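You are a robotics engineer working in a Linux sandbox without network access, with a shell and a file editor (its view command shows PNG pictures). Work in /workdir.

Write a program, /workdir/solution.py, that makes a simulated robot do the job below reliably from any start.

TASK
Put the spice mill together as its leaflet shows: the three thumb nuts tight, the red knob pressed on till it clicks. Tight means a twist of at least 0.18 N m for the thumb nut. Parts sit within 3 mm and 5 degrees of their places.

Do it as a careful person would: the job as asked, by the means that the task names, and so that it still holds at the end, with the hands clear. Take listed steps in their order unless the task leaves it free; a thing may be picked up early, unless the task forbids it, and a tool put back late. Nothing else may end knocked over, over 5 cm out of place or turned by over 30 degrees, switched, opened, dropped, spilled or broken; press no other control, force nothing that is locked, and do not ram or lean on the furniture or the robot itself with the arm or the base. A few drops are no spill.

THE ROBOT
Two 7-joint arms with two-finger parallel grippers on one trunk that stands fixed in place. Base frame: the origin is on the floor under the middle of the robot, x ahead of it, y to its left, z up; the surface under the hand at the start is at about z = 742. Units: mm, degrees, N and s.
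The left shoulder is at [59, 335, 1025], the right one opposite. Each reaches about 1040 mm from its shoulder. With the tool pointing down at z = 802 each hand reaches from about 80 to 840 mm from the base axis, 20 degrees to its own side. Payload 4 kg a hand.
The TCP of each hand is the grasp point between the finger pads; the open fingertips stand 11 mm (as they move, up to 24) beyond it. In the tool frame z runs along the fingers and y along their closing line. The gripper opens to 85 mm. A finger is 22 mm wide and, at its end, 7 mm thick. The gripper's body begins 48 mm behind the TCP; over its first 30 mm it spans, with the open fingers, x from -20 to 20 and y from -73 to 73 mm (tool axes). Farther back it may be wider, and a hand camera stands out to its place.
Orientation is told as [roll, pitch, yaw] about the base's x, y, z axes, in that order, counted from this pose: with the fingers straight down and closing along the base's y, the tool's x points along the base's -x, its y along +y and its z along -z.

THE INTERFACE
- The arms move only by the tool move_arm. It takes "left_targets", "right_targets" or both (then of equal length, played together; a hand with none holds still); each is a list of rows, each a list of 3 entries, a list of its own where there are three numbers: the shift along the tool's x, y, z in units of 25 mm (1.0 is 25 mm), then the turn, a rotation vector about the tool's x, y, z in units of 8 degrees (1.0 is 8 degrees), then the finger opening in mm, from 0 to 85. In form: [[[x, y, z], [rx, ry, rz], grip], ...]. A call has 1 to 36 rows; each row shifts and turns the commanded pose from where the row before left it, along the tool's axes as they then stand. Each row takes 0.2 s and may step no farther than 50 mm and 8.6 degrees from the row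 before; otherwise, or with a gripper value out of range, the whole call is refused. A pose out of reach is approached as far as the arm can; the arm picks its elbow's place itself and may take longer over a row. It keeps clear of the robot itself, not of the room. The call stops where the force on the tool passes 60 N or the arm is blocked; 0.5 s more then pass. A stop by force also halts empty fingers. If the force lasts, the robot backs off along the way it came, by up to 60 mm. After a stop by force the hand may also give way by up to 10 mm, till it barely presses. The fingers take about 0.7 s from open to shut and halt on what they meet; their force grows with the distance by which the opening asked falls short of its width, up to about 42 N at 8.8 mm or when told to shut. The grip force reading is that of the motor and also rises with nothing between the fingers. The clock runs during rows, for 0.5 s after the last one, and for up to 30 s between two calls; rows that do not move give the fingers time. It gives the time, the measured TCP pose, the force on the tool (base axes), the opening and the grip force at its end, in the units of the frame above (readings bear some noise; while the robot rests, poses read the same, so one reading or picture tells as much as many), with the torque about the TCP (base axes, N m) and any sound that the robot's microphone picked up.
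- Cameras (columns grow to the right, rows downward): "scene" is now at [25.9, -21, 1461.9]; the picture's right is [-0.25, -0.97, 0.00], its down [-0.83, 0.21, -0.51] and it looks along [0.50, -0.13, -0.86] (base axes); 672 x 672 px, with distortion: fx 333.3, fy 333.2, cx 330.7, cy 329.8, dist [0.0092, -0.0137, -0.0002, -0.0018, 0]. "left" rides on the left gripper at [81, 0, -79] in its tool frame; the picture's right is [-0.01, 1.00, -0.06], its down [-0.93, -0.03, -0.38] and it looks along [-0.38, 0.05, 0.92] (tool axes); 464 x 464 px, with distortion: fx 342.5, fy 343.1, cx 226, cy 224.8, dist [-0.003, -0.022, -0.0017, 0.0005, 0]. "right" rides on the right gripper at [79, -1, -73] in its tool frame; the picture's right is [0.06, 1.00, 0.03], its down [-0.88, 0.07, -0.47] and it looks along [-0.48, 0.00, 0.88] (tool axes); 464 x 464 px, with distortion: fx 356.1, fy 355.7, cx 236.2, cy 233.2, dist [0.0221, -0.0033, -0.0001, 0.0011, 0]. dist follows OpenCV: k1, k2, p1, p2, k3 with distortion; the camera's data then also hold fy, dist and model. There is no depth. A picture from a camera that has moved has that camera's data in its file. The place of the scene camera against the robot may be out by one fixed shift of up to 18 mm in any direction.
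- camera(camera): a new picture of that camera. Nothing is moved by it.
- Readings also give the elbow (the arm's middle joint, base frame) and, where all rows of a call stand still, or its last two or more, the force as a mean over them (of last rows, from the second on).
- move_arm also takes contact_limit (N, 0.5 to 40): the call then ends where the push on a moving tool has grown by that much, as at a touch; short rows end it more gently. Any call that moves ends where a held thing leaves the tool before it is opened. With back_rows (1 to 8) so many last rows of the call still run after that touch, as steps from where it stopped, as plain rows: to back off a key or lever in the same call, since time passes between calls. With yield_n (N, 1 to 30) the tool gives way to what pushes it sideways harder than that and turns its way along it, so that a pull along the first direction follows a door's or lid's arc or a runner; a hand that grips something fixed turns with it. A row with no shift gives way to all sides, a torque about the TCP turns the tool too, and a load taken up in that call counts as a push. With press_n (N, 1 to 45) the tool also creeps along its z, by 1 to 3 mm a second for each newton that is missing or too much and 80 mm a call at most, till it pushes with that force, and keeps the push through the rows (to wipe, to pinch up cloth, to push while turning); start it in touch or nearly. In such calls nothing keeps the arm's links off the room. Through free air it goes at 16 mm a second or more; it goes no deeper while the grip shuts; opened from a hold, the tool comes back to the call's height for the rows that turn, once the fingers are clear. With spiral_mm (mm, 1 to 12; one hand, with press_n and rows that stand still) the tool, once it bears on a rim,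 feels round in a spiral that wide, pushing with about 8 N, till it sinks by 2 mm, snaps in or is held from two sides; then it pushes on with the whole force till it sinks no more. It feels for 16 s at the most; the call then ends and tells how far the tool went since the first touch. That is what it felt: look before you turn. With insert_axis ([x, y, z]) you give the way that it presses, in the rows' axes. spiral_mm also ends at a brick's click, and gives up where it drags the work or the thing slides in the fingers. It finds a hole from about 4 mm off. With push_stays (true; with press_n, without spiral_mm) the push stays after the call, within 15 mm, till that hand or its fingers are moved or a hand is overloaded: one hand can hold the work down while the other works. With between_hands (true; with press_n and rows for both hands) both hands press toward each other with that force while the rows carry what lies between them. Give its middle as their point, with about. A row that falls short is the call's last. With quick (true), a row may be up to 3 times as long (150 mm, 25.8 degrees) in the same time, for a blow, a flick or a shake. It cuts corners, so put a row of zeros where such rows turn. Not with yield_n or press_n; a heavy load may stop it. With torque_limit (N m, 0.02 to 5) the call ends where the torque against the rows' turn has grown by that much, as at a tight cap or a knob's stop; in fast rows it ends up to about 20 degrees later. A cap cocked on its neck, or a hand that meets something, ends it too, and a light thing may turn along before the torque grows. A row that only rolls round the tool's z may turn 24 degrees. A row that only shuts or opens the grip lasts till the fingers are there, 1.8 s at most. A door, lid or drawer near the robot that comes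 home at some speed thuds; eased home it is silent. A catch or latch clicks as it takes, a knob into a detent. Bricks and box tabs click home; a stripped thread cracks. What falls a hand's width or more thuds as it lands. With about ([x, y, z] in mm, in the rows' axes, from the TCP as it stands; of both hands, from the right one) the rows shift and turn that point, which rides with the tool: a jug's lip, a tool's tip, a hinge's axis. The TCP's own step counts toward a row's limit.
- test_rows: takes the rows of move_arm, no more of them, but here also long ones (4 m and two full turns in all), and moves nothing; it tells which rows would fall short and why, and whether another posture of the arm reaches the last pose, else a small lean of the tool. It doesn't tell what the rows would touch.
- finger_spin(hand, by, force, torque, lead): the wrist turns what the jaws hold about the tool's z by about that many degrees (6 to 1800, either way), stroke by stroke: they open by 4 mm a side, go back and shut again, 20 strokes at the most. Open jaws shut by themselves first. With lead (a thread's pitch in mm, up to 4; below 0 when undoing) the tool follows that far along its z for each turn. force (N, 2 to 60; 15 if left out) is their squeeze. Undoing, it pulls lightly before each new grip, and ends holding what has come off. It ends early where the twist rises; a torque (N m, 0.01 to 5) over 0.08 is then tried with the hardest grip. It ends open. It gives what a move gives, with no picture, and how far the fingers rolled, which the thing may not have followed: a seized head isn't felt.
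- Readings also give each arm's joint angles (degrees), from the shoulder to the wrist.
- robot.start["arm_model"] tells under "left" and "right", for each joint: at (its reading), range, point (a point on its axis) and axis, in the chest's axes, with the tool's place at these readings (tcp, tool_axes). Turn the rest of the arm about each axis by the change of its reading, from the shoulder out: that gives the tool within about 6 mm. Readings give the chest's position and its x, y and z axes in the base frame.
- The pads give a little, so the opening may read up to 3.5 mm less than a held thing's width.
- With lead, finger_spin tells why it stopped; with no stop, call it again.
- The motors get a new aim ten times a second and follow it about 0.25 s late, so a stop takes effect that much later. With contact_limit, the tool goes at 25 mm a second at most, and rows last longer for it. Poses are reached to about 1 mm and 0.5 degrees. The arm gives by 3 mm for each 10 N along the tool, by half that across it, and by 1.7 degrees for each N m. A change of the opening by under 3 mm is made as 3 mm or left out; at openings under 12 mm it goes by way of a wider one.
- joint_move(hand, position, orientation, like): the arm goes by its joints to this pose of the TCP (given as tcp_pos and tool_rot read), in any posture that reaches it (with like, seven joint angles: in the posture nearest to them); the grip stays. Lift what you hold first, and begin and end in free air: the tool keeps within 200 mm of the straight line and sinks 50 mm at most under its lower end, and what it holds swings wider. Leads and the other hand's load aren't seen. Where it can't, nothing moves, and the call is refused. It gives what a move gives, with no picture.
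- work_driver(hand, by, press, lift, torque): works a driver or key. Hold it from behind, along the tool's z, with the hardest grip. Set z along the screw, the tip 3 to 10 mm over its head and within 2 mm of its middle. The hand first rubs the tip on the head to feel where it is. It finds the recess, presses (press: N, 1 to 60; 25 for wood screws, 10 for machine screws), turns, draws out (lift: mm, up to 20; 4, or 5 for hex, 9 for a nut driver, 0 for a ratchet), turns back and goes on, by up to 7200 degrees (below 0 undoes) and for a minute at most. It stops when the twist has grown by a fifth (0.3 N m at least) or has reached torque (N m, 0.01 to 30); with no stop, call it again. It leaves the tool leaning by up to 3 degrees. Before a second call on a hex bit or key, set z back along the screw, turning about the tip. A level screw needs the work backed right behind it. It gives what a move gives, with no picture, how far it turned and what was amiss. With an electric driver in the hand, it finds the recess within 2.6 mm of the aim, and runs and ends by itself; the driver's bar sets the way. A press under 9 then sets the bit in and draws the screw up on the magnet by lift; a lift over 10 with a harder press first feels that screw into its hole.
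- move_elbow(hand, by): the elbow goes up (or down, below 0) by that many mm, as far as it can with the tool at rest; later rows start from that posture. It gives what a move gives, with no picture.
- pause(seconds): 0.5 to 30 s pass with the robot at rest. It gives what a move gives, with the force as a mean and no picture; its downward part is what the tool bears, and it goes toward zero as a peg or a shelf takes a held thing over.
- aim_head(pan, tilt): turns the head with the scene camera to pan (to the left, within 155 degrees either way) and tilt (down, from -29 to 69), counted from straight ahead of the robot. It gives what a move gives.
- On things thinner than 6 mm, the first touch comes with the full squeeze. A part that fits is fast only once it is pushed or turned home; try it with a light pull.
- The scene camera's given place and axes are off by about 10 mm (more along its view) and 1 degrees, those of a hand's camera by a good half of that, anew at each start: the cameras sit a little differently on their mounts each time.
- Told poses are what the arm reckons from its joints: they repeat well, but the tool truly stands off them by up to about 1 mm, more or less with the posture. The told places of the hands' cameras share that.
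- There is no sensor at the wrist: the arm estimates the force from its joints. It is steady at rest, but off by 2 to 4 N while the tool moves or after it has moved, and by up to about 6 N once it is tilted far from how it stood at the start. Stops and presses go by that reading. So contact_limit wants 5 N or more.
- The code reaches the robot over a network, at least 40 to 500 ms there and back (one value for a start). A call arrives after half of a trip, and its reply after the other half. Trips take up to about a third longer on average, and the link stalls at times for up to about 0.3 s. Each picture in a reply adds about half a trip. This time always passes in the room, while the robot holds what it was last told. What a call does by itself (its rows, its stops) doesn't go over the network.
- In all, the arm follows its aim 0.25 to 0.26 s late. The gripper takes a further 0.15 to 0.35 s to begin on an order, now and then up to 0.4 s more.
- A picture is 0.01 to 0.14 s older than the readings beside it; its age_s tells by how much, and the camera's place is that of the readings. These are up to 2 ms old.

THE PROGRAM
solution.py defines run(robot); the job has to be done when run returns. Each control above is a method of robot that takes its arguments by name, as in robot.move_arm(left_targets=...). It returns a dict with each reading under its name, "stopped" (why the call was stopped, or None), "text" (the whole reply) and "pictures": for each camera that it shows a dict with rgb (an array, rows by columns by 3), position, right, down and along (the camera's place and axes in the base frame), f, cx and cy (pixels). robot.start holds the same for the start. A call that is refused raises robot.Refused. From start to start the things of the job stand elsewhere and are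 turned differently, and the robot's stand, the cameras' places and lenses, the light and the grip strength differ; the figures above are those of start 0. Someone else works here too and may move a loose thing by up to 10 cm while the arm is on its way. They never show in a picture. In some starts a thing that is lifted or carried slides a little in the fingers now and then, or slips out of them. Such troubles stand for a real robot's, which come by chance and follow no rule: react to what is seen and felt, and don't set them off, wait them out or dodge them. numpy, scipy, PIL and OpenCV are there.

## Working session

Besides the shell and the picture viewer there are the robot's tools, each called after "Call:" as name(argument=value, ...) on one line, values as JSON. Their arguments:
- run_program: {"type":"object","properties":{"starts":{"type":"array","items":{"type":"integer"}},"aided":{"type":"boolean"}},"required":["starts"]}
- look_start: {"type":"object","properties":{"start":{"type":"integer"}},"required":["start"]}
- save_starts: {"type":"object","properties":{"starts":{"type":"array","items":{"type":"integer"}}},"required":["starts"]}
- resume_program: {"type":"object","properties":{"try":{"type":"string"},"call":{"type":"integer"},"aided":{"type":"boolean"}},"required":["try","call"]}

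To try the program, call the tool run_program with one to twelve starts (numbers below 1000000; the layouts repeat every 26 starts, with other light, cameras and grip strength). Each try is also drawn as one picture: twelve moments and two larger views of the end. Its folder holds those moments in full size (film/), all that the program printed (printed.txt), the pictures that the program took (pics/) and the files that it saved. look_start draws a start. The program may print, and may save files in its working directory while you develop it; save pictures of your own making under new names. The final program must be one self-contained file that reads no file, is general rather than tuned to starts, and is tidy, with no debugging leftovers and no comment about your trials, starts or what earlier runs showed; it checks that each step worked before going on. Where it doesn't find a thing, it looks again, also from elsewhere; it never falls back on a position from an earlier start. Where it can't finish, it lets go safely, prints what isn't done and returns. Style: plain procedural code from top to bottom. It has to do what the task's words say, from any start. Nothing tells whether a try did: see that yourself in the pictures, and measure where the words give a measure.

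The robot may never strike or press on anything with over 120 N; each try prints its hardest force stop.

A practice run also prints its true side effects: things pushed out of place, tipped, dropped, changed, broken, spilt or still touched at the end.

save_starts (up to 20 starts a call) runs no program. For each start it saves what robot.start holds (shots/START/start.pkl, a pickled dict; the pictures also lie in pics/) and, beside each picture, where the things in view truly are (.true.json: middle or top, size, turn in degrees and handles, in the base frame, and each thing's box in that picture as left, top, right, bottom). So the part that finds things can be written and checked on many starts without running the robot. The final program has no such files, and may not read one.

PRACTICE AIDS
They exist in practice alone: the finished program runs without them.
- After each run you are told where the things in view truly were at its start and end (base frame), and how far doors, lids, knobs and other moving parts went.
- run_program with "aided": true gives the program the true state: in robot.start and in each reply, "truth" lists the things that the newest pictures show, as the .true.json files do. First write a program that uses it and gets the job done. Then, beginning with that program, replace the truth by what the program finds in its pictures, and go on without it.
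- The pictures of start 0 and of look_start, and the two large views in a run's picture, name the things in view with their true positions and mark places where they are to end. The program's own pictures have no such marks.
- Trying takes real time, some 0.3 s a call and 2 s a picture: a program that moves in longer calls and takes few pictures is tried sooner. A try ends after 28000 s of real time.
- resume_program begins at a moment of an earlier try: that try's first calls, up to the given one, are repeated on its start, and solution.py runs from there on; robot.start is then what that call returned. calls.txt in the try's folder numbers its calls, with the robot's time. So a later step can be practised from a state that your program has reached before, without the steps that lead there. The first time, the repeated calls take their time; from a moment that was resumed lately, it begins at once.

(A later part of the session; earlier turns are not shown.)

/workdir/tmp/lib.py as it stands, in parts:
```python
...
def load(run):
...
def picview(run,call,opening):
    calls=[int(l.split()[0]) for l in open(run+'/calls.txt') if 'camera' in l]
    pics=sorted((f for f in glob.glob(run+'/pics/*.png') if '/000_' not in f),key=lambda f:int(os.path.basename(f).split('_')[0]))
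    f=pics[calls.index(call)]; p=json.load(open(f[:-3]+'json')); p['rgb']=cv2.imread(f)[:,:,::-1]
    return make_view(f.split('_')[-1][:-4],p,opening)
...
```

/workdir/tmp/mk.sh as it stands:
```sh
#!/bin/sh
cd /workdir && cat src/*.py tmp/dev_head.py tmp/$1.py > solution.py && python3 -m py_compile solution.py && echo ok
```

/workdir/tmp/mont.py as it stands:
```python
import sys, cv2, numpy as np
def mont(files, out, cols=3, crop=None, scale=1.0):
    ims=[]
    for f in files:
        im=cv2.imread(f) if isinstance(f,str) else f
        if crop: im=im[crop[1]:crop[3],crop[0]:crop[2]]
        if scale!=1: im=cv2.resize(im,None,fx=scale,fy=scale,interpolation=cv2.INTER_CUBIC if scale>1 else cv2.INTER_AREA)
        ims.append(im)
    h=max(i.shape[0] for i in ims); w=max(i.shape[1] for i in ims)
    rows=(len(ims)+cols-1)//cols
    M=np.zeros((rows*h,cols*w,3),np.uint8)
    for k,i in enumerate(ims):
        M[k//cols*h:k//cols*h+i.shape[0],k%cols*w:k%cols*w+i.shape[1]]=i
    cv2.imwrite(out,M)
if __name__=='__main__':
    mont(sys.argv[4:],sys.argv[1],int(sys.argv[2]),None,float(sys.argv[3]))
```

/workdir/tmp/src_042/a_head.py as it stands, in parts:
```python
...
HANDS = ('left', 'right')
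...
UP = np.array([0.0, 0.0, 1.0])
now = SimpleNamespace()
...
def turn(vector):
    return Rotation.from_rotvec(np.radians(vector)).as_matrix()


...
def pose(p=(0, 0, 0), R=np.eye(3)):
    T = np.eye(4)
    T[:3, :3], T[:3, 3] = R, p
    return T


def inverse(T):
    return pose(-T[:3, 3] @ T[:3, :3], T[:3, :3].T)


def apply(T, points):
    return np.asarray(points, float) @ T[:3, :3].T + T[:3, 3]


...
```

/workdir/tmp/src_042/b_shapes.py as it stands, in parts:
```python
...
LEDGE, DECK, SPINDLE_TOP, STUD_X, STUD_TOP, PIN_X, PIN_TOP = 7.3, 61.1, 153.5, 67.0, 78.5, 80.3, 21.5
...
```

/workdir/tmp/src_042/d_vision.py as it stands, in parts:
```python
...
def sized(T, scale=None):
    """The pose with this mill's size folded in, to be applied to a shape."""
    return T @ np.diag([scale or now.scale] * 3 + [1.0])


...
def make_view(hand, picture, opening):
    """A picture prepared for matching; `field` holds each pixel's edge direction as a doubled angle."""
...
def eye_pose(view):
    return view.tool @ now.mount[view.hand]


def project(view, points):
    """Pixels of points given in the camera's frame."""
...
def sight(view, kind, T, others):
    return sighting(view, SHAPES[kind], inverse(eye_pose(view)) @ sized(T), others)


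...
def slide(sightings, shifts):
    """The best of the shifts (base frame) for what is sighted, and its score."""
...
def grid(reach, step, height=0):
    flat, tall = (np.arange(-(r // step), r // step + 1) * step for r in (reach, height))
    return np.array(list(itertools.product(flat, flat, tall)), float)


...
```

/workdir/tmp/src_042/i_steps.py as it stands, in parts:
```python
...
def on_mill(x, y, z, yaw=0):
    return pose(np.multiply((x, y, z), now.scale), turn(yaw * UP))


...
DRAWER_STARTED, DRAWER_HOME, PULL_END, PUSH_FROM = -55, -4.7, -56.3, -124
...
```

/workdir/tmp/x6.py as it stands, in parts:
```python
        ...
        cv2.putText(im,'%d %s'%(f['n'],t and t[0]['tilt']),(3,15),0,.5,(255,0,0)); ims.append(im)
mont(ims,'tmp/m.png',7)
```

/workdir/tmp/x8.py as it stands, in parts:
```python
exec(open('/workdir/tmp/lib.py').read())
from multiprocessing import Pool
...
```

Call:
run_program(starts=[76,77,78,79,80,81,82,83,84,85,86,87])

```text
start 76: the program ran to its end; ended at 1669 s after 666 calls; force stops 0; side effects: none; picture: runs/043_start76/film.png
truly, at the start (base frame, mm): spice mill body middle [692.0, -55.0, 817.0], turned 29.0 degrees; mill drawer middle [446.0, -19.0, 760.0], turned -140.0 degrees; grinding ring middle [881.0, 261.0, 752.0], turned 106.0 degrees; grinding cone middle [718.0, 182.0, 758.0], turned -156.0 degrees; brass hopper middle [769.0, -248.0, 770.0], turned 110.0 degrees; spindle sleeve middle [824.0, 109.0, 762.0], turned -65.0 degrees; hopper cover middle [524.0, 142.0, 752.0], turned -49.0 degrees; crank middle [464.0, -117.0, 754.0], turned 141.0 degrees; thumb nut middle [647.0, 263.0, 750.0], turned 135.0 degrees; thumb nut middle [569.0, -291.0, 750.0], turned -123.0 degrees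; thumb nut middle [619.0, 13.0, 750.0], turned 18.0 degrees; crank knob middle [581.0, 109.0, 755.0], turned -50.0 degrees
truly, at the end (base frame, mm): spice mill body middle [580.0, -151.0, 817.0], turned 27.0 degrees; brass hopper middle [576.0, -143.0, 829.0], turned 27.0 degrees; hopper cover middle [576.0, -143.0, 858.0], turned 23.0 degrees; crank middle [609.0, -126.0, 880.0], turned 27.0 degrees; thumb nut middle [576.0, -143.0, 885.0], turned 48.0 degrees; thumb nut middle [519.0, -172.0, 814.0], turned -19.0 degrees; thumb nut middle [633.0, -114.0, 814.0], turned -65.0 degrees; crank knob middle [644.0, -108.0, 893.0], turned 12.0 degrees; red napkin middle [725.0, 429.0, 768.0], its own corners [[769.0, 523.0, 745.0], [702.0, 458.0, 744.0], [716.0, 316.0, 744.0], [778.0, 471.0, 744.0]], 17% lying open; charcoal basket middle [508.0, -769.0, 767.0], turned -88.0 degrees; pepper skewer middle [689.0, -686.0, 758.0], turned -113.0 degrees; mince skewer middle [687.0, -746.0, 758.0], turned -88.0 degrees; oblong plate middle [687.0, -746.0, 746.0], turned -88.0 degrees; chicken skewer middle [689.0, -794.0, 758.0], turned -88.0 degrees
The mill is put together: the three nuts are tight and the knob has clicked.

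start 77: the program ran to its end; ended at 1785 s after 721 calls; force stops 0; side effects: none; picture: runs/043_start77/film.png
truly, at the start (base frame, mm): spice mill body middle [708.0, -57.0, 821.0], turned -94.0 degrees; mill drawer middle [559.0, 17.0, 761.0], turned 33.0 degrees; grinding ring middle [624.0, -253.0, 754.0], turned -36.0 degrees; grinding cone middle [625.0, 118.0, 759.0], turned -4.0 degrees; brass hopper middle [375.0, -303.0, 772.0], turned -141.0 degrees; spindle sleeve middle [470.0, 91.0, 764.0], turned -86.0 degrees; hopper cover middle [360.0, 138.0, 754.0], turned -44.0 degrees; crank middle [699.0, -270.0, 756.0], turned 107.0 degrees; thumb nut middle [561.0, -95.0, 752.0], turned 111.0 degrees; thumb nut middle [598.0, -203.0, 752.0], turned 117.0 degrees; thumb nut middle [445.0, -108.0, 752.0], turned -79.0 degrees; crank knob middle [590.0, 262.0, 757.0], turned -126.0 degrees; red napkin middle [663.0, 388.0, 769.0], its own corners [[706.0, 483.0, 746.0], [639.0, 417.0, 745.0], [655.0, 275.0, 745.0], [715.0, 431.0, 745.0]], 17% lying open
truly, at the end (base frame, mm): spice mill body middle [551.0, -44.0, 821.0], turned -97.0 degrees; mill drawer middle [548.0, -43.0, 769.0], turned -97.0 degrees; brass hopper middle [560.0, -45.0, 833.0], turned -97.0 degrees; hopper cover middle [560.0, -46.0, 863.0], turned -138.0 degrees; crank middle [556.0, -84.0, 885.0], turned -97.0 degrees; thumb nut middle [561.0, -45.0, 891.0], turned -91.0 degrees; thumb nut middle [553.0, -111.0, 818.0], turned 140.0 degrees; thumb nut middle [568.0, 20.0, 818.0], turned 98.0 degrees; crank knob middle [551.0, -123.0, 899.0], turned -154.0 degrees; red napkin middle [664.0, 388.0, 770.0], its own corners [[707.0, 484.0, 751.0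], [639.0, 417.0, 745.0], [655.0, 272.0, 745.0], [716.0, 431.0, 745.0]], 18% lying open; pepper skewer middle [652.0, -760.0, 760.0], turned -55.0 degrees; charcoal basket middle [445.0, -836.0, 768.0], turned -101.0 degrees; mince skewer middle [680.0, -799.0, 760.0], turned -55.0 degrees; oblong plate middle [680.0, -799.0, 748.0], turned -55.0 degrees
Setback: a part slipped out of the right hand
The mill is put together: the three nuts are tight and the knob has clicked.

start 78: the program ran to its end; ended at 1801 s after 655 calls; force stops 0; side effects: none; picture: runs/043_start78/film.png
truly, at the start (base frame, mm): spice mill body middle [662.0, -45.0, 816.0], turned -82.0 degrees; mill drawer middle [559.0, 178.0, 758.0], turned -6.0 degrees; grinding ring middle [470.0, -278.0, 751.0], turned -78.0 degrees; grinding cone middle [726.0, 165.0, 756.0], turned 158.0 degrees; brass hopper middle [776.0, 0.0, 768.0], turned 109.0 degrees; spindle sleeve middle [636.0, 95.0, 761.0], turned 107.0 degrees; hopper cover middle [461.0, -14.0, 751.0], turned -44.0 degrees; crank middle [586.0, -216.0, 753.0], turned -121.0 degrees; thumb nut middle [604.0, -301.0, 749.0], turned 150.0 degrees; thumb nut middle [500.0, -156.0, 749.0], turned -10.0 degrees; thumb nut middle [573.0, -377.0, 749.0], turned -157.0 degrees; crank knob middle [720.0, 119.0, 754.0], turned -111.0 degrees; red napkin middle [702.0, 405.0, 767.0], its own corners [[750.0, 496.0, 743.0], [680.0, 435.0, 742.0], [686.0, 292.0, 742.0], [756.0, 444.0, 742.0]], 17% lying open
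truly, at the end (base frame, mm): spice mill body middle [590.0, -50.0, 816.0], turned -83.0 degrees; mill drawer middle [587.0, -50.0, 766.0], turned -83.0 degrees; brass hopper middle [600.0, -48.0, 828.0], turned 96.0 degrees; hopper cover middle [600.0, -48.0, 858.0], turned 128.0 degrees; crank middle [604.0, -86.0, 880.0], turned -84.0 degrees; thumb nut middle [608.0, -113.0, 813.0], turned -25.0 degrees; thumb nut middle [592.0, 16.0, 813.0], turned 160.0 degrees; thumb nut middle [600.0, -49.0, 885.0], turned -119.0 degrees; crank knob middle [609.0, -125.0, 893.0], turned 126.0 degrees; charcoal basket middle [422.0, -739.0, 767.0], turned -38.0 degrees; red napkin middle [702.0, 405.0, 767.0], its own corners [[750.0, 496.0, 743.0], [680.0, 435.0, 742.0], [686.0, 292.0, 742.0], [756.0, 444.0, 742.0]], 17% lying open; pepper skewer middle [630.0, -702.0, 756.0], turned -89.0 degrees; mince skewer middle [630.0, -750.0, 756.0], turned -89.0 degrees; oblong plate middle [630.0, -750.0, 745.0], turned -89.0 degrees; chicken skewer middle [631.0, -798.0, 756.0], turned -89.0 degrees
Setback: the drawer does not lie as it seemed to
The mill is put together: the three nuts are tight and the knob has clicked.

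start 79: the program ran to its end; ended at 1833 s after 753 calls; force stops 0; side effects: none; picture: runs/043_start79/film.png
truly, at the start (base frame, mm): spice mill body middle [720.0, 88.0, 810.0], turned 2.0 degrees; mill drawer middle [587.0, 338.0, 754.0], turned 105.0 degrees; grinding ring middle [613.0, -322.0, 747.0], turned -21.0 degrees; grinding cone middle [450.0, 28.0, 753.0], turned -68.0 degrees; brass hopper middle [713.0, -89.0, 764.0], turned -4.0 degrees; spindle sleeve middle [672.0, 194.0, 757.0], turned -34.0 degrees; hopper cover middle [628.0, 245.0, 747.0], turned 134.0 degrees; crank middle [532.0, -149.0, 749.0], turned -140.0 degrees; thumb nut middle [657.0, -260.0, 745.0], turned 12.0 degrees; thumb nut middle [764.0, -157.0, 745.0], turned 30.0 degrees; thumb nut middle [537.0, 55.0, 745.0], turned -77.0 degrees; crank knob middle [767.0, 209.0, 750.0], turned 14.0 degrees; red napkin middle [706.0, 473.0, 763.0], its own corners [[744.0, 570.0, 740.0], [681.0, 501.0, 739.0], [704.0, 360.0, 739.0], [756.0, 519.0, 739.0]], 17% lying open
truly, at the end (base frame, mm): spice mill body middle [582.0, 97.0, 810.0], turned 5.0 degrees; mill drawer middle [582.0, 94.0, 762.0], turned 5.0 degrees; brass hopper middle [582.0, 106.0, 821.0], turned 4.0 degrees; hopper cover middle [581.0, 106.0, 850.0], turned 156.0 degrees; crank middle [617.0, 109.0, 870.0], turned 4.0 degrees; thumb nut middle [643.0, 111.0, 807.0], turned 43.0 degrees; thumb nut middle [581.0, 107.0, 876.0], turned 64.0 degrees; thumb nut middle [520.0, 102.0, 807.0], turned 36.0 degrees; crank knob middle [655.0, 112.0, 883.0], turned 79.0 degrees; red napkin middle [706.0, 473.0, 763.0], its own corners [[744.0, 570.0, 740.0], [681.0, 501.0, 739.0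], [704.0, 360.0, 739.0], [756.0, 519.0, 739.0]], 17% lying open; charcoal basket middle [565.0, -736.0, 764.0], turned -84.0 degrees; pepper skewer middle [717.0, -650.0, 754.0], turned -80.0 degrees; mince skewer middle [725.0, -697.0, 754.0], turned -80.0 degrees; oblong plate middle [725.0, -697.0, 742.0], turned -80.0 degrees; chicken skewer middle [747.0, -750.0, 754.0], turned -84.0 degrees
Setback: a part slipped out of the left hand
Setback: the ring does not lie as it seemed to
Setback: the hopper does not go on
Setback: the nut is not in the fingers
The mill is put together: the three nuts are tight and the knob has clicked.

start 80: the program ran to its end; ended at 1688 s after 621 calls; force stops 0; side effects: none; picture: runs/043_start80/film.png
truly, at the start (base frame, mm): spice mill body middle [485.0, 118.0, 813.0], turned -4.0 degrees; mill drawer middle [616.0, 307.0, 749.0], turned 81.0 degrees; grinding ring middle [753.0, -245.0, 740.0], turned 74.0 degrees; grinding cone middle [653.0, 95.0, 747.0], turned -151.0 degrees; brass hopper middle [567.0, -223.0, 760.0], turned -172.0 degrees; spindle sleeve middle [825.0, 59.0, 752.0], turned 70.0 degrees; hopper cover middle [706.0, -36.0, 741.0], turned -29.0 degrees; crank middle [732.0, 197.0, 742.0], turned -44.0 degrees; thumb nut middle [607.0, -59.0, 738.0], turned 50.0 degrees; thumb nut middle [640.0, -93.0, 738.0], turned 49.0 degrees; thumb nut middle [516.0, -84.0, 738.0], turned -39.0 degrees; crank knob middle [714.0, 322.0, 743.0], turned -143.0 degrees
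truly, at the end (base frame, mm): spice mill body middle [485.0, 118.0, 813.0], turned -4.0 degrees; mill drawer middle [485.0, 115.0, 757.0], turned -4.0 degrees; brass hopper middle [486.0, 129.0, 826.0], turned 176.0 degrees; hopper cover middle [486.0, 128.0, 859.0], turned 27.0 degrees; crank middle [527.0, 125.0, 883.0], turned -5.0 degrees; thumb nut middle [557.0, 123.0, 809.0], turned -105.0 degrees; thumb nut middle [486.0, 128.0, 889.0], turned -60.0 degrees; thumb nut middle [414.0, 133.0, 809.0], turned -134.0 degrees; crank knob middle [570.0, 121.0, 897.0], turned 25.0 degrees; charcoal basket middle [463.0, -713.0, 756.0], turned -82.0 degrees; red napkin middle [710.0, 493.0, 755.0], its own corners [[755.0, 587.0, 732.0], [687.0, 522.0, 731.0], [700.0, 380.0, 731.0], [763.0, 535.0, 731.0]], 17% lying open; pepper skewer middle [680.0, -615.0, 744.0], turned -95.0 degrees; mince skewer middle [676.0, -663.0, 744.0], turned -95.0 degrees; oblong plate middle [676.0, -663.0, 734.0], turned -95.0 degrees; chicken skewer middle [671.0, -711.0, 744.0], turned -95.0 degrees
The mill is put together: the three nuts are tight and the knob has clicked.

start 81: the program ran to its end; ended at 1581 s after 607 calls; force stops 0; side effects: none; picture: runs/043_start81/film.png
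truly, at the start (base frame, mm): spice mill body middle [518.0, 89.0, 816.0], turned 4.0 degrees; mill drawer middle [504.0, 333.0, 754.0], turned 71.0 degrees; grinding ring middle [546.0, -121.0, 745.0], turned 72.0 degrees; grinding cone middle [551.0, 201.0, 751.0], turned -172.0 degrees; brass hopper middle [733.0, -67.0, 764.0], turned 54.0 degrees; spindle sleeve middle [772.0, 78.0, 757.0], turned -73.0 degrees; hopper cover middle [754.0, 170.0, 746.0], turned 97.0 degrees; crank middle [605.0, -58.0, 747.0], turned 121.0 degrees; thumb nut middle [781.0, -246.0, 743.0], turned 105.0 degrees; thumb nut middle [631.0, -202.0, 743.0], turned 64.0 degrees; thumb nut middle [601.0, 354.0, 743.0], turned -172.0 degrees; crank knob middle [769.0, 276.0, 749.0], turned 40.0 degrees; red napkin middle [660.0, 528.0, 761.0], its own corners [[696.0, 625.0, 738.0], [634.0, 555.0, 737.0], [659.0, 414.0, 737.0], [709.0, 574.0, 737.0]], 17% lying open
truly, at the end (base frame, mm): spice mill body middle [518.0, 89.0, 816.0], turned 4.0 degrees; mill drawer middle [519.0, 86.0, 762.0], turned 4.0 degrees; brass hopper middle [518.0, 100.0, 828.0], turned 4.0 degrees; hopper cover middle [518.0, 100.0, 861.0], turned 55.0 degrees; crank middle [558.0, 102.0, 883.0], turned 3.0 degrees; thumb nut middle [517.0, 100.0, 890.0], turned 52.0 degrees; thumb nut middle [586.0, 104.0, 812.0], turned -126.0 degrees; thumb nut middle [448.0, 95.0, 812.0], turned -111.0 degrees; crank knob middle [600.0, 105.0, 898.0], turned 93.0 degrees; red napkin middle [660.0, 528.0, 761.0], its own corners [[696.0, 625.0, 738.0], [634.0, 555.0, 737.0], [659.0, 414.0, 737.0], [709.0, 574.0, 737.0]], 17% lying open; charcoal basket middle [553.0, -718.0, 760.0], turned -76.0 degrees; pepper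 skewer middle [726.0, -609.0, 751.0], turned -62.0 degrees; mince skewer middle [749.0, -652.0, 751.0], turned -62.0 degrees; oblong plate middle [749.0, -652.0, 739.0], turned -62.0 degrees; chicken skewer middle [771.0, -694.0, 751.0], turned -62.0 degrees
The mill is put together: the three nuts are tight and the knob has clicked.

start 82: the program ran to its end; ended at 1911 s after 643 calls; force stops 0; side effects: none; picture: runs/043_start82/film.png
truly, at the start (base frame, mm): spice mill body middle [477.0, -76.0, 820.0], turned -176.0 degrees; mill drawer middle [439.0, 53.0, 763.0], turned 101.0 degrees; grinding ring middle [535.0, -357.0, 755.0], turned 141.0 degrees; grinding cone middle [717.0, 125.0, 761.0], turned 7.0 degrees; brass hopper middle [622.0, -362.0, 773.0], turned 60.0 degrees; spindle sleeve middle [656.0, -219.0, 766.0], turned 116.0 degrees; hopper cover middle [572.0, 164.0, 756.0], turned 155.0 degrees; crank middle [448.0, -292.0, 757.0], turned -155.0 degrees; thumb nut middle [729.0, -128.0, 754.0], turned -94.0 degrees; thumb nut middle [505.0, -194.0, 754.0], turned -49.0 degrees; thumb nut middle [599.0, -149.0, 754.0], turned -128.0 degrees; crank knob middle [475.0, 151.0, 758.0], turned -69.0 degrees; red napkin middle [648.0, 316.0, 772.0], its own corners [[695.0, 409.0, 748.0], [625.0, 346.0, 747.0], [635.0, 203.0, 747.0], [702.0, 357.0, 747.0]], 17% lying open
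truly, at the end (base frame, mm): spice mill body middle [476.0, -77.0, 820.0], turned -177.0 degrees; mill drawer middle [476.0, -74.0, 771.0], turned -177.0 degrees; brass hopper middle [477.0, -87.0, 831.0], turned -177.0 degrees; hopper cover middle [476.0, -87.0, 861.0], turned 124.0 degrees; crank middle [440.0, -88.0, 882.0], turned -178.0 degrees; thumb nut middle [477.0, -86.0, 887.0], turned 154.0 degrees; thumb nut middle [414.0, -90.0, 817.0], turned -37.0 degrees; thumb nut middle [540.0, -83.0, 817.0], turned -81.0 degrees; crank knob middle [402.0, -90.0, 895.0], turned -116.0 degrees; red napkin middle [648.0, 316.0, 772.0], its own corners [[695.0, 409.0, 748.0], [625.0, 346.0, 747.0], [635.0, 203.0, 747.0], [702.0, 357.0, 747.0]], 17% lying open; charcoal basket middle [388.0, -818.0, 772.0], turned -62.0 degrees; pepper skewer middle [620.0, -816.0, 761.0], turned -99.0 degrees
The mill is put together: the three nuts are tight and the knob has clicked.

start 83: the program ran to its end; ended at 1797 s after 712 calls; force stops 0; side effects: none; picture: runs/043_start83/film.png
truly, at the start (base frame, mm): spice mill body middle [687.0, -89.0, 827.0], turned 81.0 degrees; mill drawer middle [606.0, 121.0, 765.0], turned -95.0 degrees; grinding ring middle [516.0, -91.0, 757.0], turned -91.0 degrees; grinding cone middle [797.0, -158.0, 763.0], turned 119.0 degrees; brass hopper middle [383.0, -212.0, 776.0], turned -135.0 degrees; spindle sleeve middle [832.0, 38.0, 768.0], turned 19.0 degrees; hopper cover middle [720.0, 76.0, 758.0], turned -136.0 degrees; crank middle [747.0, -365.0, 759.0], turned 100.0 degrees; thumb nut middle [642.0, -244.0, 755.0], turned -39.0 degrees; thumb nut middle [575.0, 273.0, 755.0], turned 118.0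 degrees; thumb nut middle [559.0, -282.0, 755.0], turned 179.0 degrees; crank knob middle [677.0, 207.0, 760.0], turned -154.0 degrees
truly, at the end (base frame, mm): spice mill body middle [551.0, -114.0, 827.0], turned 68.0 degrees; brass hopper middle [542.0, -110.0, 839.0], turned -112.0 degrees; hopper cover middle [542.0, -110.0, 871.0], turned -158.0 degrees; crank middle [557.0, -73.0, 894.0], turned 67.0 degrees; thumb nut middle [567.0, -47.0, 824.0], turned -41.0 degrees; thumb nut middle [541.0, -110.0, 900.0], turned -136.0 degrees; thumb nut middle [516.0, -174.0, 824.0], turned 173.0 degrees; crank knob middle [573.0, -35.0, 908.0], turned 112.0 degrees; charcoal basket middle [483.0, -760.0, 773.0], turned -82.0 degrees; pepper skewer middle [634.0, -805.0, 763.0], turned -49.0 degrees; red napkin middle [773.0, 358.0, 773.0], its own corners [[824.0, 448.0, 749.0], [752.0, 389.0, 748.0], [754.0, 246.0, 748.0], [829.0, 396.0, 748.0]], 17% lying open
Setback: the drawer does not lie as it seemed to
The mill is put together: the three nuts are tight and the knob has clicked.

start 84: the program ran to its end; ended at 2104 s after 714 calls; force stops 0; side effects: none; picture: runs/043_start84/film.png
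truly, at the start (base frame, mm): spice mill body middle [630.0, -9.0, 813.0], turned -86.0 degrees; mill drawer middle [363.0, 261.0, 752.0], turned -134.0 degrees; grinding ring middle [510.0, 24.0, 744.0], turned -45.0 degrees; grinding cone middle [544.0, 211.0, 750.0], turned 52.0 degrees; brass hopper middle [742.0, -271.0, 763.0], turned -70.0 degrees; spindle sleeve middle [722.0, 164.0, 755.0], turned 116.0 degrees; hopper cover middle [650.0, 271.0, 744.0], turned -133.0 degrees; crank middle [753.0, 36.0, 746.0], turned -78.0 degrees; thumb nut middle [741.0, -120.0, 742.0], turned -77.0 degrees; thumb nut middle [479.0, 101.0, 742.0], turned 160.0 degrees; thumb nut middle [512.0, -46.0, 742.0], turned -39.0 degrees; crank knob middle [627.0, 191.0, 747.0], turned 146.0 degrees; red napkin middle [648.0, 442.0, 759.0], its own corners [[685.0, 539.0, 736.0], [622.0, 469.0, 735.0], [647.0, 328.0, 735.0], [698.0, 488.0, 735.0]], 17% lying open
truly, at the end (base frame, mm): spice mill body middle [552.0, -42.0, 813.0], turned -91.0 degrees; mill drawer middle [549.0, -41.0, 760.0], turned -91.0 degrees; brass hopper middle [562.0, -42.0, 826.0], turned -90.0 degrees; hopper cover middle [562.0, -41.0, 858.0], turned -76.0 degrees; crank middle [562.0, -82.0, 881.0], turned -91.0 degrees; thumb nut middle [563.0, -42.0, 887.0], turned -147.0 degrees; thumb nut middle [563.0, 27.0, 810.0], turned -120.0 degrees; thumb nut middle [562.0, -110.0, 810.0], turned 56.0 degrees; crank knob middle [561.0, -123.0, 895.0], turned 104.0 degrees; red napkin middle [648.0, 442.0, 759.0], its own corners [[685.0, 539.0, 736.0], [622.0, 469.0, 735.0], [647.0, 328.0, 735.0], [698.0, 488.0, 735.0]], 17% lying open; charcoal basket middle [520.0, -769.0, 760.0], turned -84.0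 degrees; pepper skewer middle [711.0, -692.0, 750.0], turned -86.0 degrees; mince skewer middle [697.0, -733.0, 750.0], turned -84.0 degrees; oblong plate middle [697.0, -733.0, 737.0], turned -84.0 degrees; chicken skewer middle [702.0, -780.0, 750.0], turned -84.0 degrees
The mill is put together: the three nuts are tight and the knob has clicked.

start 85: the program ran to its end; ended at 2173 s after 686 calls; force stops 0; side effects: none; picture: runs/043_start85/film.png
truly, at the start (base frame, mm): spice mill body middle [705.0, 24.0, 806.0], turned 165.0 degrees; mill drawer middle [493.0, -44.0, 748.0], turned -69.0 degrees; grinding ring middle [620.0, -288.0, 740.0], turned -105.0 degrees; grinding cone middle [680.0, -146.0, 746.0], turned -172.0 degrees; brass hopper middle [790.0, -285.0, 758.0], turned -117.0 degrees; spindle sleeve middle [770.0, 111.0, 751.0], turned -23.0 degrees; hopper cover middle [726.0, 193.0, 740.0], turned -81.0 degrees; crank middle [501.0, -222.0, 742.0], turned -68.0 degrees; thumb nut middle [628.0, -226.0, 738.0], turned -100.0 degrees; thumb nut middle [626.0, -89.0, 738.0], turned -63.0 degrees; thumb nut middle [545.0, 177.0, 738.0], turned -145.0 degrees; crank knob middle [501.0, 63.0, 743.0], turned 81.0 degrees; red napkin middle [720.0, 403.0, 756.0], its own corners [[766.0, 496.0, 733.0], [697.0, 432.0, 732.0], [708.0, 290.0, 732.0], [774.0, 444.0, 732.0]], 17% lying open
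truly, at the end (base frame, mm): spice mill body middle [597.0, 66.0, 806.0], turned 167.0 degrees; mill drawer middle [599.0, 69.0, 756.0], turned 167.0 degrees; brass hopper middle [595.0, 57.0, 818.0], turned -13.0 degrees; hopper cover middle [596.0, 56.0, 849.0], turned -167.0 degrees; crank middle [558.0, 66.0, 870.0], turned 166.0 degrees; thumb nut middle [595.0, 57.0, 876.0], turned 51.0 degrees; thumb nut middle [531.0, 72.0, 803.0], turned -40.0 degrees; thumb nut middle [659.0, 42.0, 803.0], turned 6.0 degrees; crank knob middle [520.0, 76.0, 884.0], turned 150.0 degrees; red napkin middle [720.0, 403.0, 756.0], its own corners [[766.0, 496.0, 733.0], [697.0, 432.0, 732.0], [708.0, 290.0, 732.0], [774.0, 444.0, 732.0]], 17% lying open; charcoal basket middle [469.0, -820.0, 755.0], turned -105.0 degrees; pepper skewer middle [674.0, -761.0, 746.0], turned -95.0 degrees; mince skewer middle [669.0, -809.0, 746.0], turned -95.0 degrees; oblong plate middle [669.0, -809.0, 734.0], turned -95.0 degrees
Setback: the nut does not lie as it seemed to
The mill is put together: the three nuts are tight and the knob has clicked.

start 86: the program ran to its end; ended at 1981 s after 730 calls; force stops 0; side effects: none; picture: runs/043_start86/film.png
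truly, at the start (base frame, mm): spice mill body middle [688.0, -131.0, 830.0], turned -96.0 degrees; mill drawer middle [462.0, 1.0, 766.0], turned 107.0 degrees; grinding ring middle [819.0, 184.0, 758.0], turned -97.0 degrees; grinding cone middle [509.0, 172.0, 764.0], turned 30.0 degrees; brass hopper middle [767.0, -358.0, 778.0], turned -87.0 degrees; spindle sleeve middle [655.0, 159.0, 770.0], turned 92.0 degrees; hopper cover middle [537.0, -118.0, 758.0], turned 81.0 degrees; crank middle [611.0, -285.0, 760.0], turned -10.0 degrees; thumb nut middle [452.0, -115.0, 756.0], turned 158.0 degrees; thumb nut middle [612.0, -329.0, 756.0], turned -95.0 degrees; thumb nut middle [671.0, -509.0, 756.0], turned 133.0 degrees; crank knob middle [666.0, 69.0, 761.0], turned 122.0 degrees
truly, at the end (base frame, mm): spice mill body middle [607.0, -138.0, 830.0], turned -98.0 degrees; mill drawer middle [604.0, -138.0, 775.0], turned -98.0 degrees; brass hopper middle [618.0, -140.0, 844.0], turned -98.0 degrees; hopper cover middle [618.0, -140.0, 877.0], turned 98.0 degrees; crank middle [611.0, -181.0, 901.0], turned -99.0 degrees; thumb nut middle [628.0, -69.0, 827.0], turned 34.0 degrees; thumb nut middle [607.0, -211.0, 827.0], turned -43.0 degrees; thumb nut middle [617.0, -140.0, 907.0], turned 35.0 degrees; crank knob middle [604.0, -224.0, 915.0], turned 66.0 degrees; charcoal basket middle [452.0, -820.0, 774.0], turned -78.0 degrees; red napkin middle [732.0, 341.0, 773.0], its own corners [[780.0, 433.0, 750.0], [710.0, 370.0, 749.0], [718.0, 228.0, 749.0], [787.0, 381.0, 749.0]], 17% lying open; pepper skewer middle [659.0, -793.0, 762.0], turned -87.0 degrees
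Setback: the ring does not lie as it seemed to
The mill is put together: the three nuts are tight and the knob has clicked.

start 87: the program ran to its end; ended at 1687 s after 667 calls; force stops 0; side effects: none; picture: runs/043_start87/film.png
truly, at the start (base frame, mm): spice mill body middle [693.0, 35.0, 825.0], turned -98.0 degrees; mill drawer middle [820.0, 15.0, 763.0], turned 174.0 degrees; grinding ring middle [450.0, 337.0, 755.0], turned -35.0 degrees; grinding cone middle [633.0, 209.0, 761.0], turned 106.0 degrees; brass hopper middle [703.0, -313.0, 774.0], turned 138.0 degrees; spindle sleeve middle [515.0, 227.0, 766.0], turned -29.0 degrees; hopper cover middle [574.0, 278.0, 755.0], turned 83.0 degrees; crank middle [641.0, -208.0, 757.0], turned 40.0 degrees; thumb nut middle [590.0, -81.0, 753.0], turned 58.0 degrees; thumb nut middle [566.0, -295.0, 753.0], turned -109.0 degrees; thumb nut middle [827.0, -211.0, 753.0], turned -70.0 degrees; crank knob middle [549.0, 117.0, 758.0], turned -1.0 degrees; red napkin middle [693.0, 465.0, 770.0], its own corners [[730.0, 562.0, 747.0], [668.0, 492.0, 746.0], [692.0, 351.0, 746.0], [743.0, 511.0, 746.0]], 17% lying open
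truly, at the end (base frame, mm): spice mill body middle [560.0, 61.0, 825.0], turned -95.0 degrees; mill drawer middle [557.0, 61.0, 771.0], turned -95.0 degrees; brass hopper middle [570.0, 61.0, 838.0], turned 85.0 degrees; hopper cover middle [570.0, 60.0, 870.0], turned 36.0 degrees; crank middle [567.0, 19.0, 893.0], turned -96.0 degrees; thumb nut middle [577.0, 129.0, 822.0], turned 42.0 degrees; thumb nut middle [564.0, -9.0, 822.0], turned -126.0 degrees; thumb nut middle [570.0, 60.0, 900.0], turned 16.0 degrees; crank knob middle [562.0, -23.0, 908.0], turned 144.0 degrees; red napkin middle [693.0, 465.0, 770.0], its own corners [[730.0, 562.0, 747.0], [668.0, 492.0, 746.0], [692.0, 351.0, 746.0], [743.0, 511.0, 746.0]], 17% lying open; charcoal basket middle [555.0, -709.0, 770.0], turned -65.0 degrees; pepper skewer middle [747.0, -696.0, 760.0], turned -34.0 degrees
The mill is put together: the three nuts are tight and the knob has clicked.
```

```bash
cd /workdir; ls runs/043_start76 runs/043_start76/film; sed -n '100,104p' runs/043_start76/calls.txt | cut -c1-300; grep -c finger_spin runs/043_start76/calls.txt; grep finger_spin runs/043_start76/calls.txt | tail -3 | cut -c1-300
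```

```text
runs/043_start76:
calls.txt
film
film.png
pics
printed.txt
solution.py

runs/043_start76/film:
00_0s.png
01_36s.png
02_88s.png
03_145s.png
04_257s.png
05_358s.png
06_559s.png
07_800s.png
08_997s.png
09_1179s.png
10_1464s.png
11_1669s.png
100 242.8 s camera
101 245.2 s move_arm
102 245.3 s camera
103 247.6 s move_arm
104 247.8 s camera
16
657 1629.4 s finger_spin
659 1643.8 s finger_spin
661 1659.0 s finger_spin
```

View /workdir/runs/043_start83/film.png

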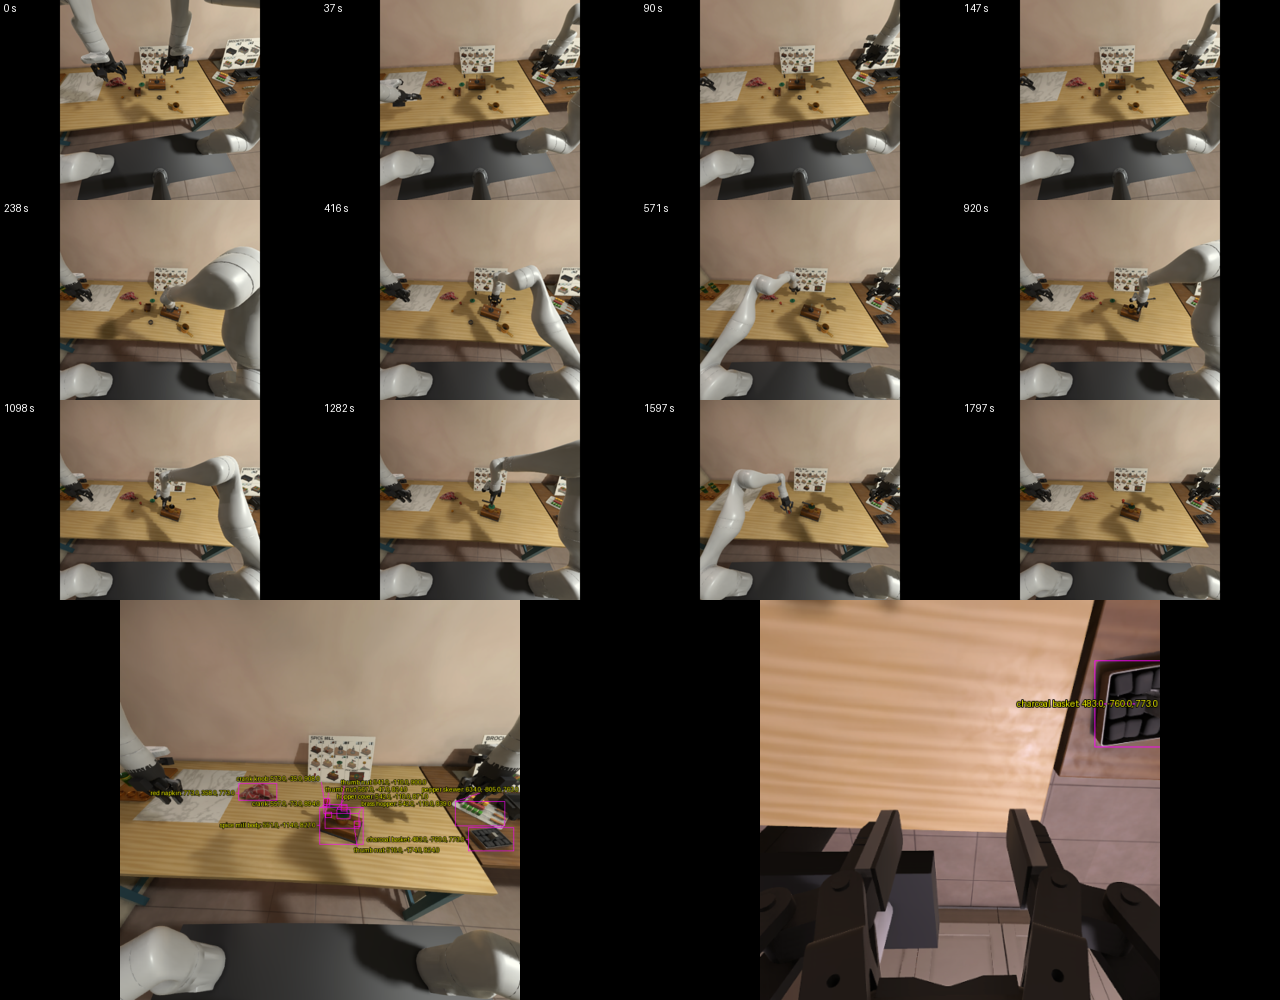

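```bash
cd /workdir && cat > tmp/verify.py <<'EOF'
# usage: verify.py PREFIX start:x,y,z,yaw,coverz ...   (true end middle of the body, its turn, the cover's height)
exec(open('/workdir/tmp/lib.py').read())
from multiprocessing import Pool
def work(arg):
    n,v=arg.split(':'); x,y,z,yaw,cz=map(float,v.split(',')); run='runs/%s_start%s'%(sys.argv[1],n)
    now.scale=s=(cz-z)/43.4; R=turn(yaw*UP); B=pose(np.array([x,y,z])-s*R@(0,-10,77),R); now.table=B[2,3]; now.leaflet=pose()
    now.told_mount={}
    pics=sorted((f for f in glob.glob(run+'/pics/*.png') if '/000_' not in f and 'scene' not in f),key=lambda f:int(os.path.basename(f).split('_')[0]))
    now.told_mount={h:pose((80,0,-76),np.array([[0,1,0],[-.91,0,-.415],[-.415,0,.91]]).T) for h in HANDS}; now.mount=dict(now.told_mount)
    V=[]
    for f in pics:
        p=json.load(open(f[:-3]+'json')); p['rgb']=cv2.imread(f)[:,:,::-1]; V.append(make_view(f.split('_')[-1][:-4],p,85))
    body=[SimpleNamespace(kind='body',pose=B)]; out=[]
    def crop(v,c,r,txt):
        q=apply(inverse(eye_pose(v))@sized(B),c); px=project(v,q); k=110/(r*v.focal[0]/q[2])
        im=cv2.warpAffine((255*(v.rgb[:,:,::-1]/255.)**.6).astype(np.uint8),np.array([[k,0,110-k*px[0]],[0,k,110-k*px[1]]]),(220,220),flags=cv2.INTER_CUBIC)
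        cv2.putText(im,txt,(3,15),0,.5,(255,255,0)); return im
    for kind,at,c,r,late in (('pull',on_mill(0,DRAWER_HOME,LEDGE),(0,-50,25),50,.3),('sleeve',on_mill(0,0,91.6),(0,0,100),55,0),('knob',on_mill(PIN_X,0,138.6),(20,0,120),100,0)):
        sc=[]
        for i,v in enumerate(V):
            ss=[sight(v,kind,B@at,body)]+([sight(v,k,B@on_mill(0,0,61.5),body) for k in ('ring','cone')] if kind=='sleeve' else [])
            sc.append(slide(ss,grid(9,1))[0]+late*i/len(V) if len(ss[0].points)>15 else -1)
        i=len(V)-1 if kind=='knob' else int(np.argmax(sc)); out.append(crop(V[i],c,r,'%s %d/%d'%(n,i,len(V))))
    return out
with Pool(2) as p: mont(sum(p.map(work,sys.argv[2:],1),[]),'tmp/m.png',9)
EOF
time python3 tmp/verify.py 043 76:580,-151,817,27,858 77:551,-44,821,-97,863 78:590,-50,816,-83,858 79:582,97,810,5,850 80:485,118,813,-4,859 81:518,89,816,4,861 82:476,-77,820,-177,861 83:551,-114,827,68,871 84:552,-42,813,-91,858 85:597,66,806,167,849 86:607,-138,830,-98,877 87:560,61,825,-95,870
```

```text
real	0m32.707s
user	0m54.750s
sys	0m3.505s
```

View /workdir/tmp/m.png

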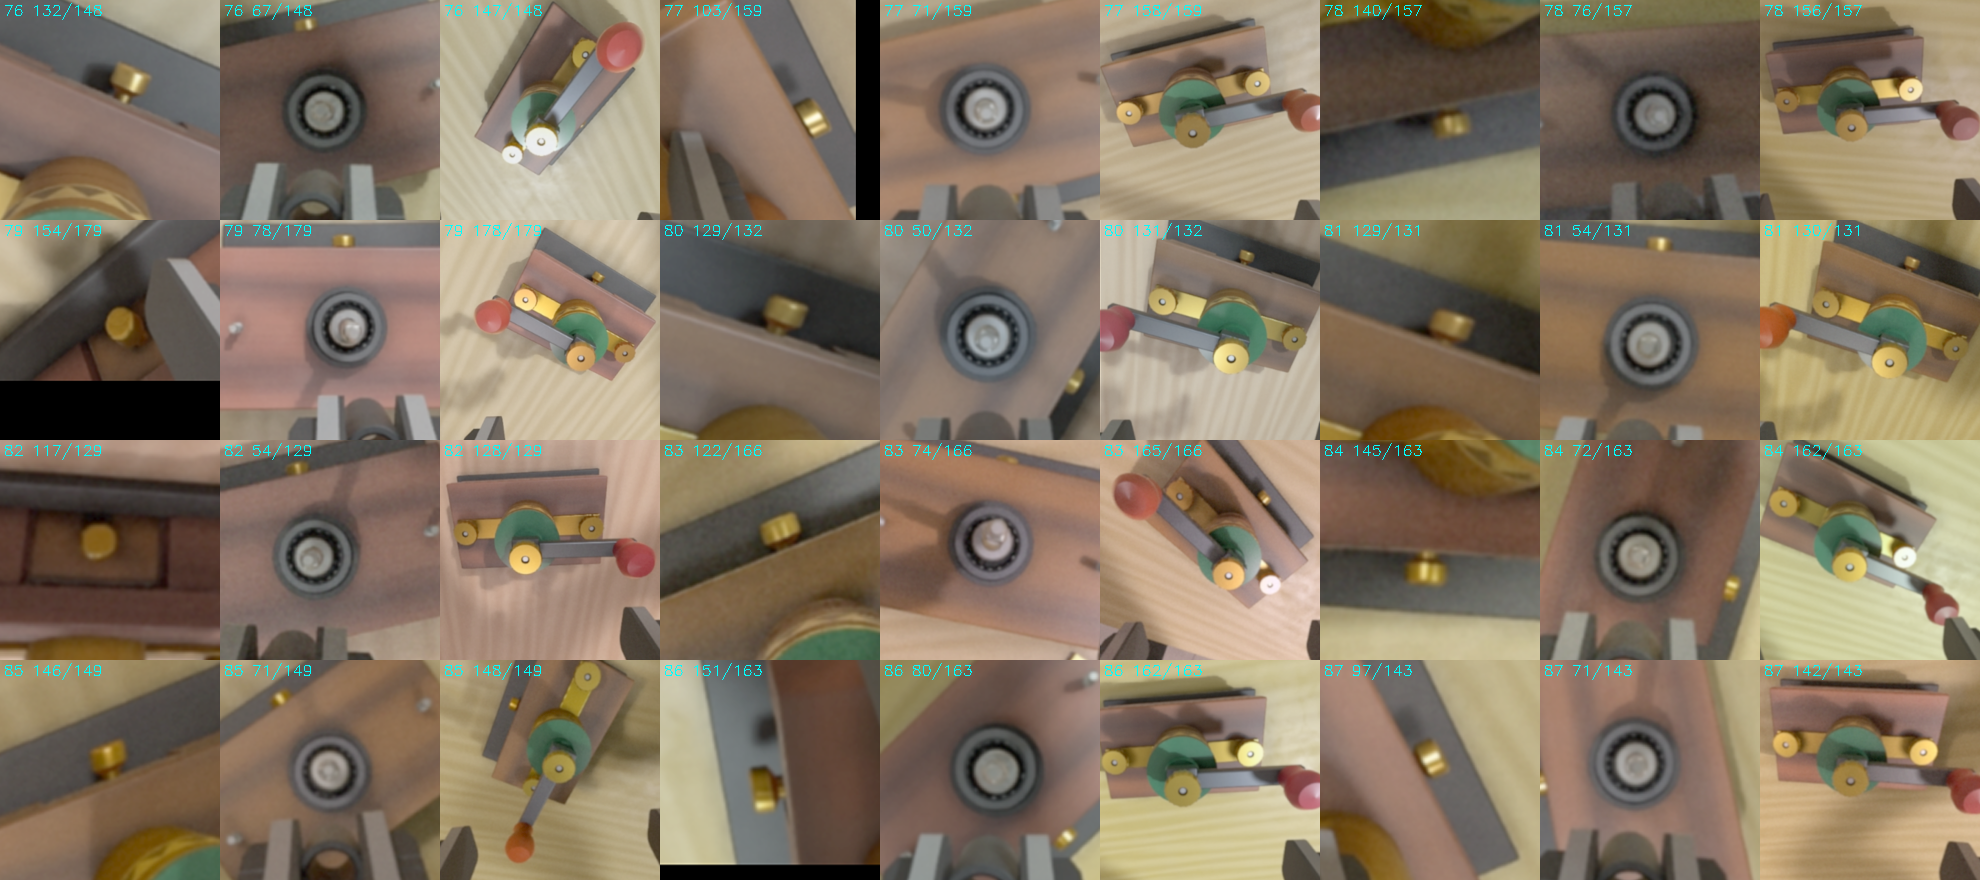

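```bash
cd /workdir && cp -r src tmp/src_043 && sh tmp/mk.sh full
```

```text
ok
```

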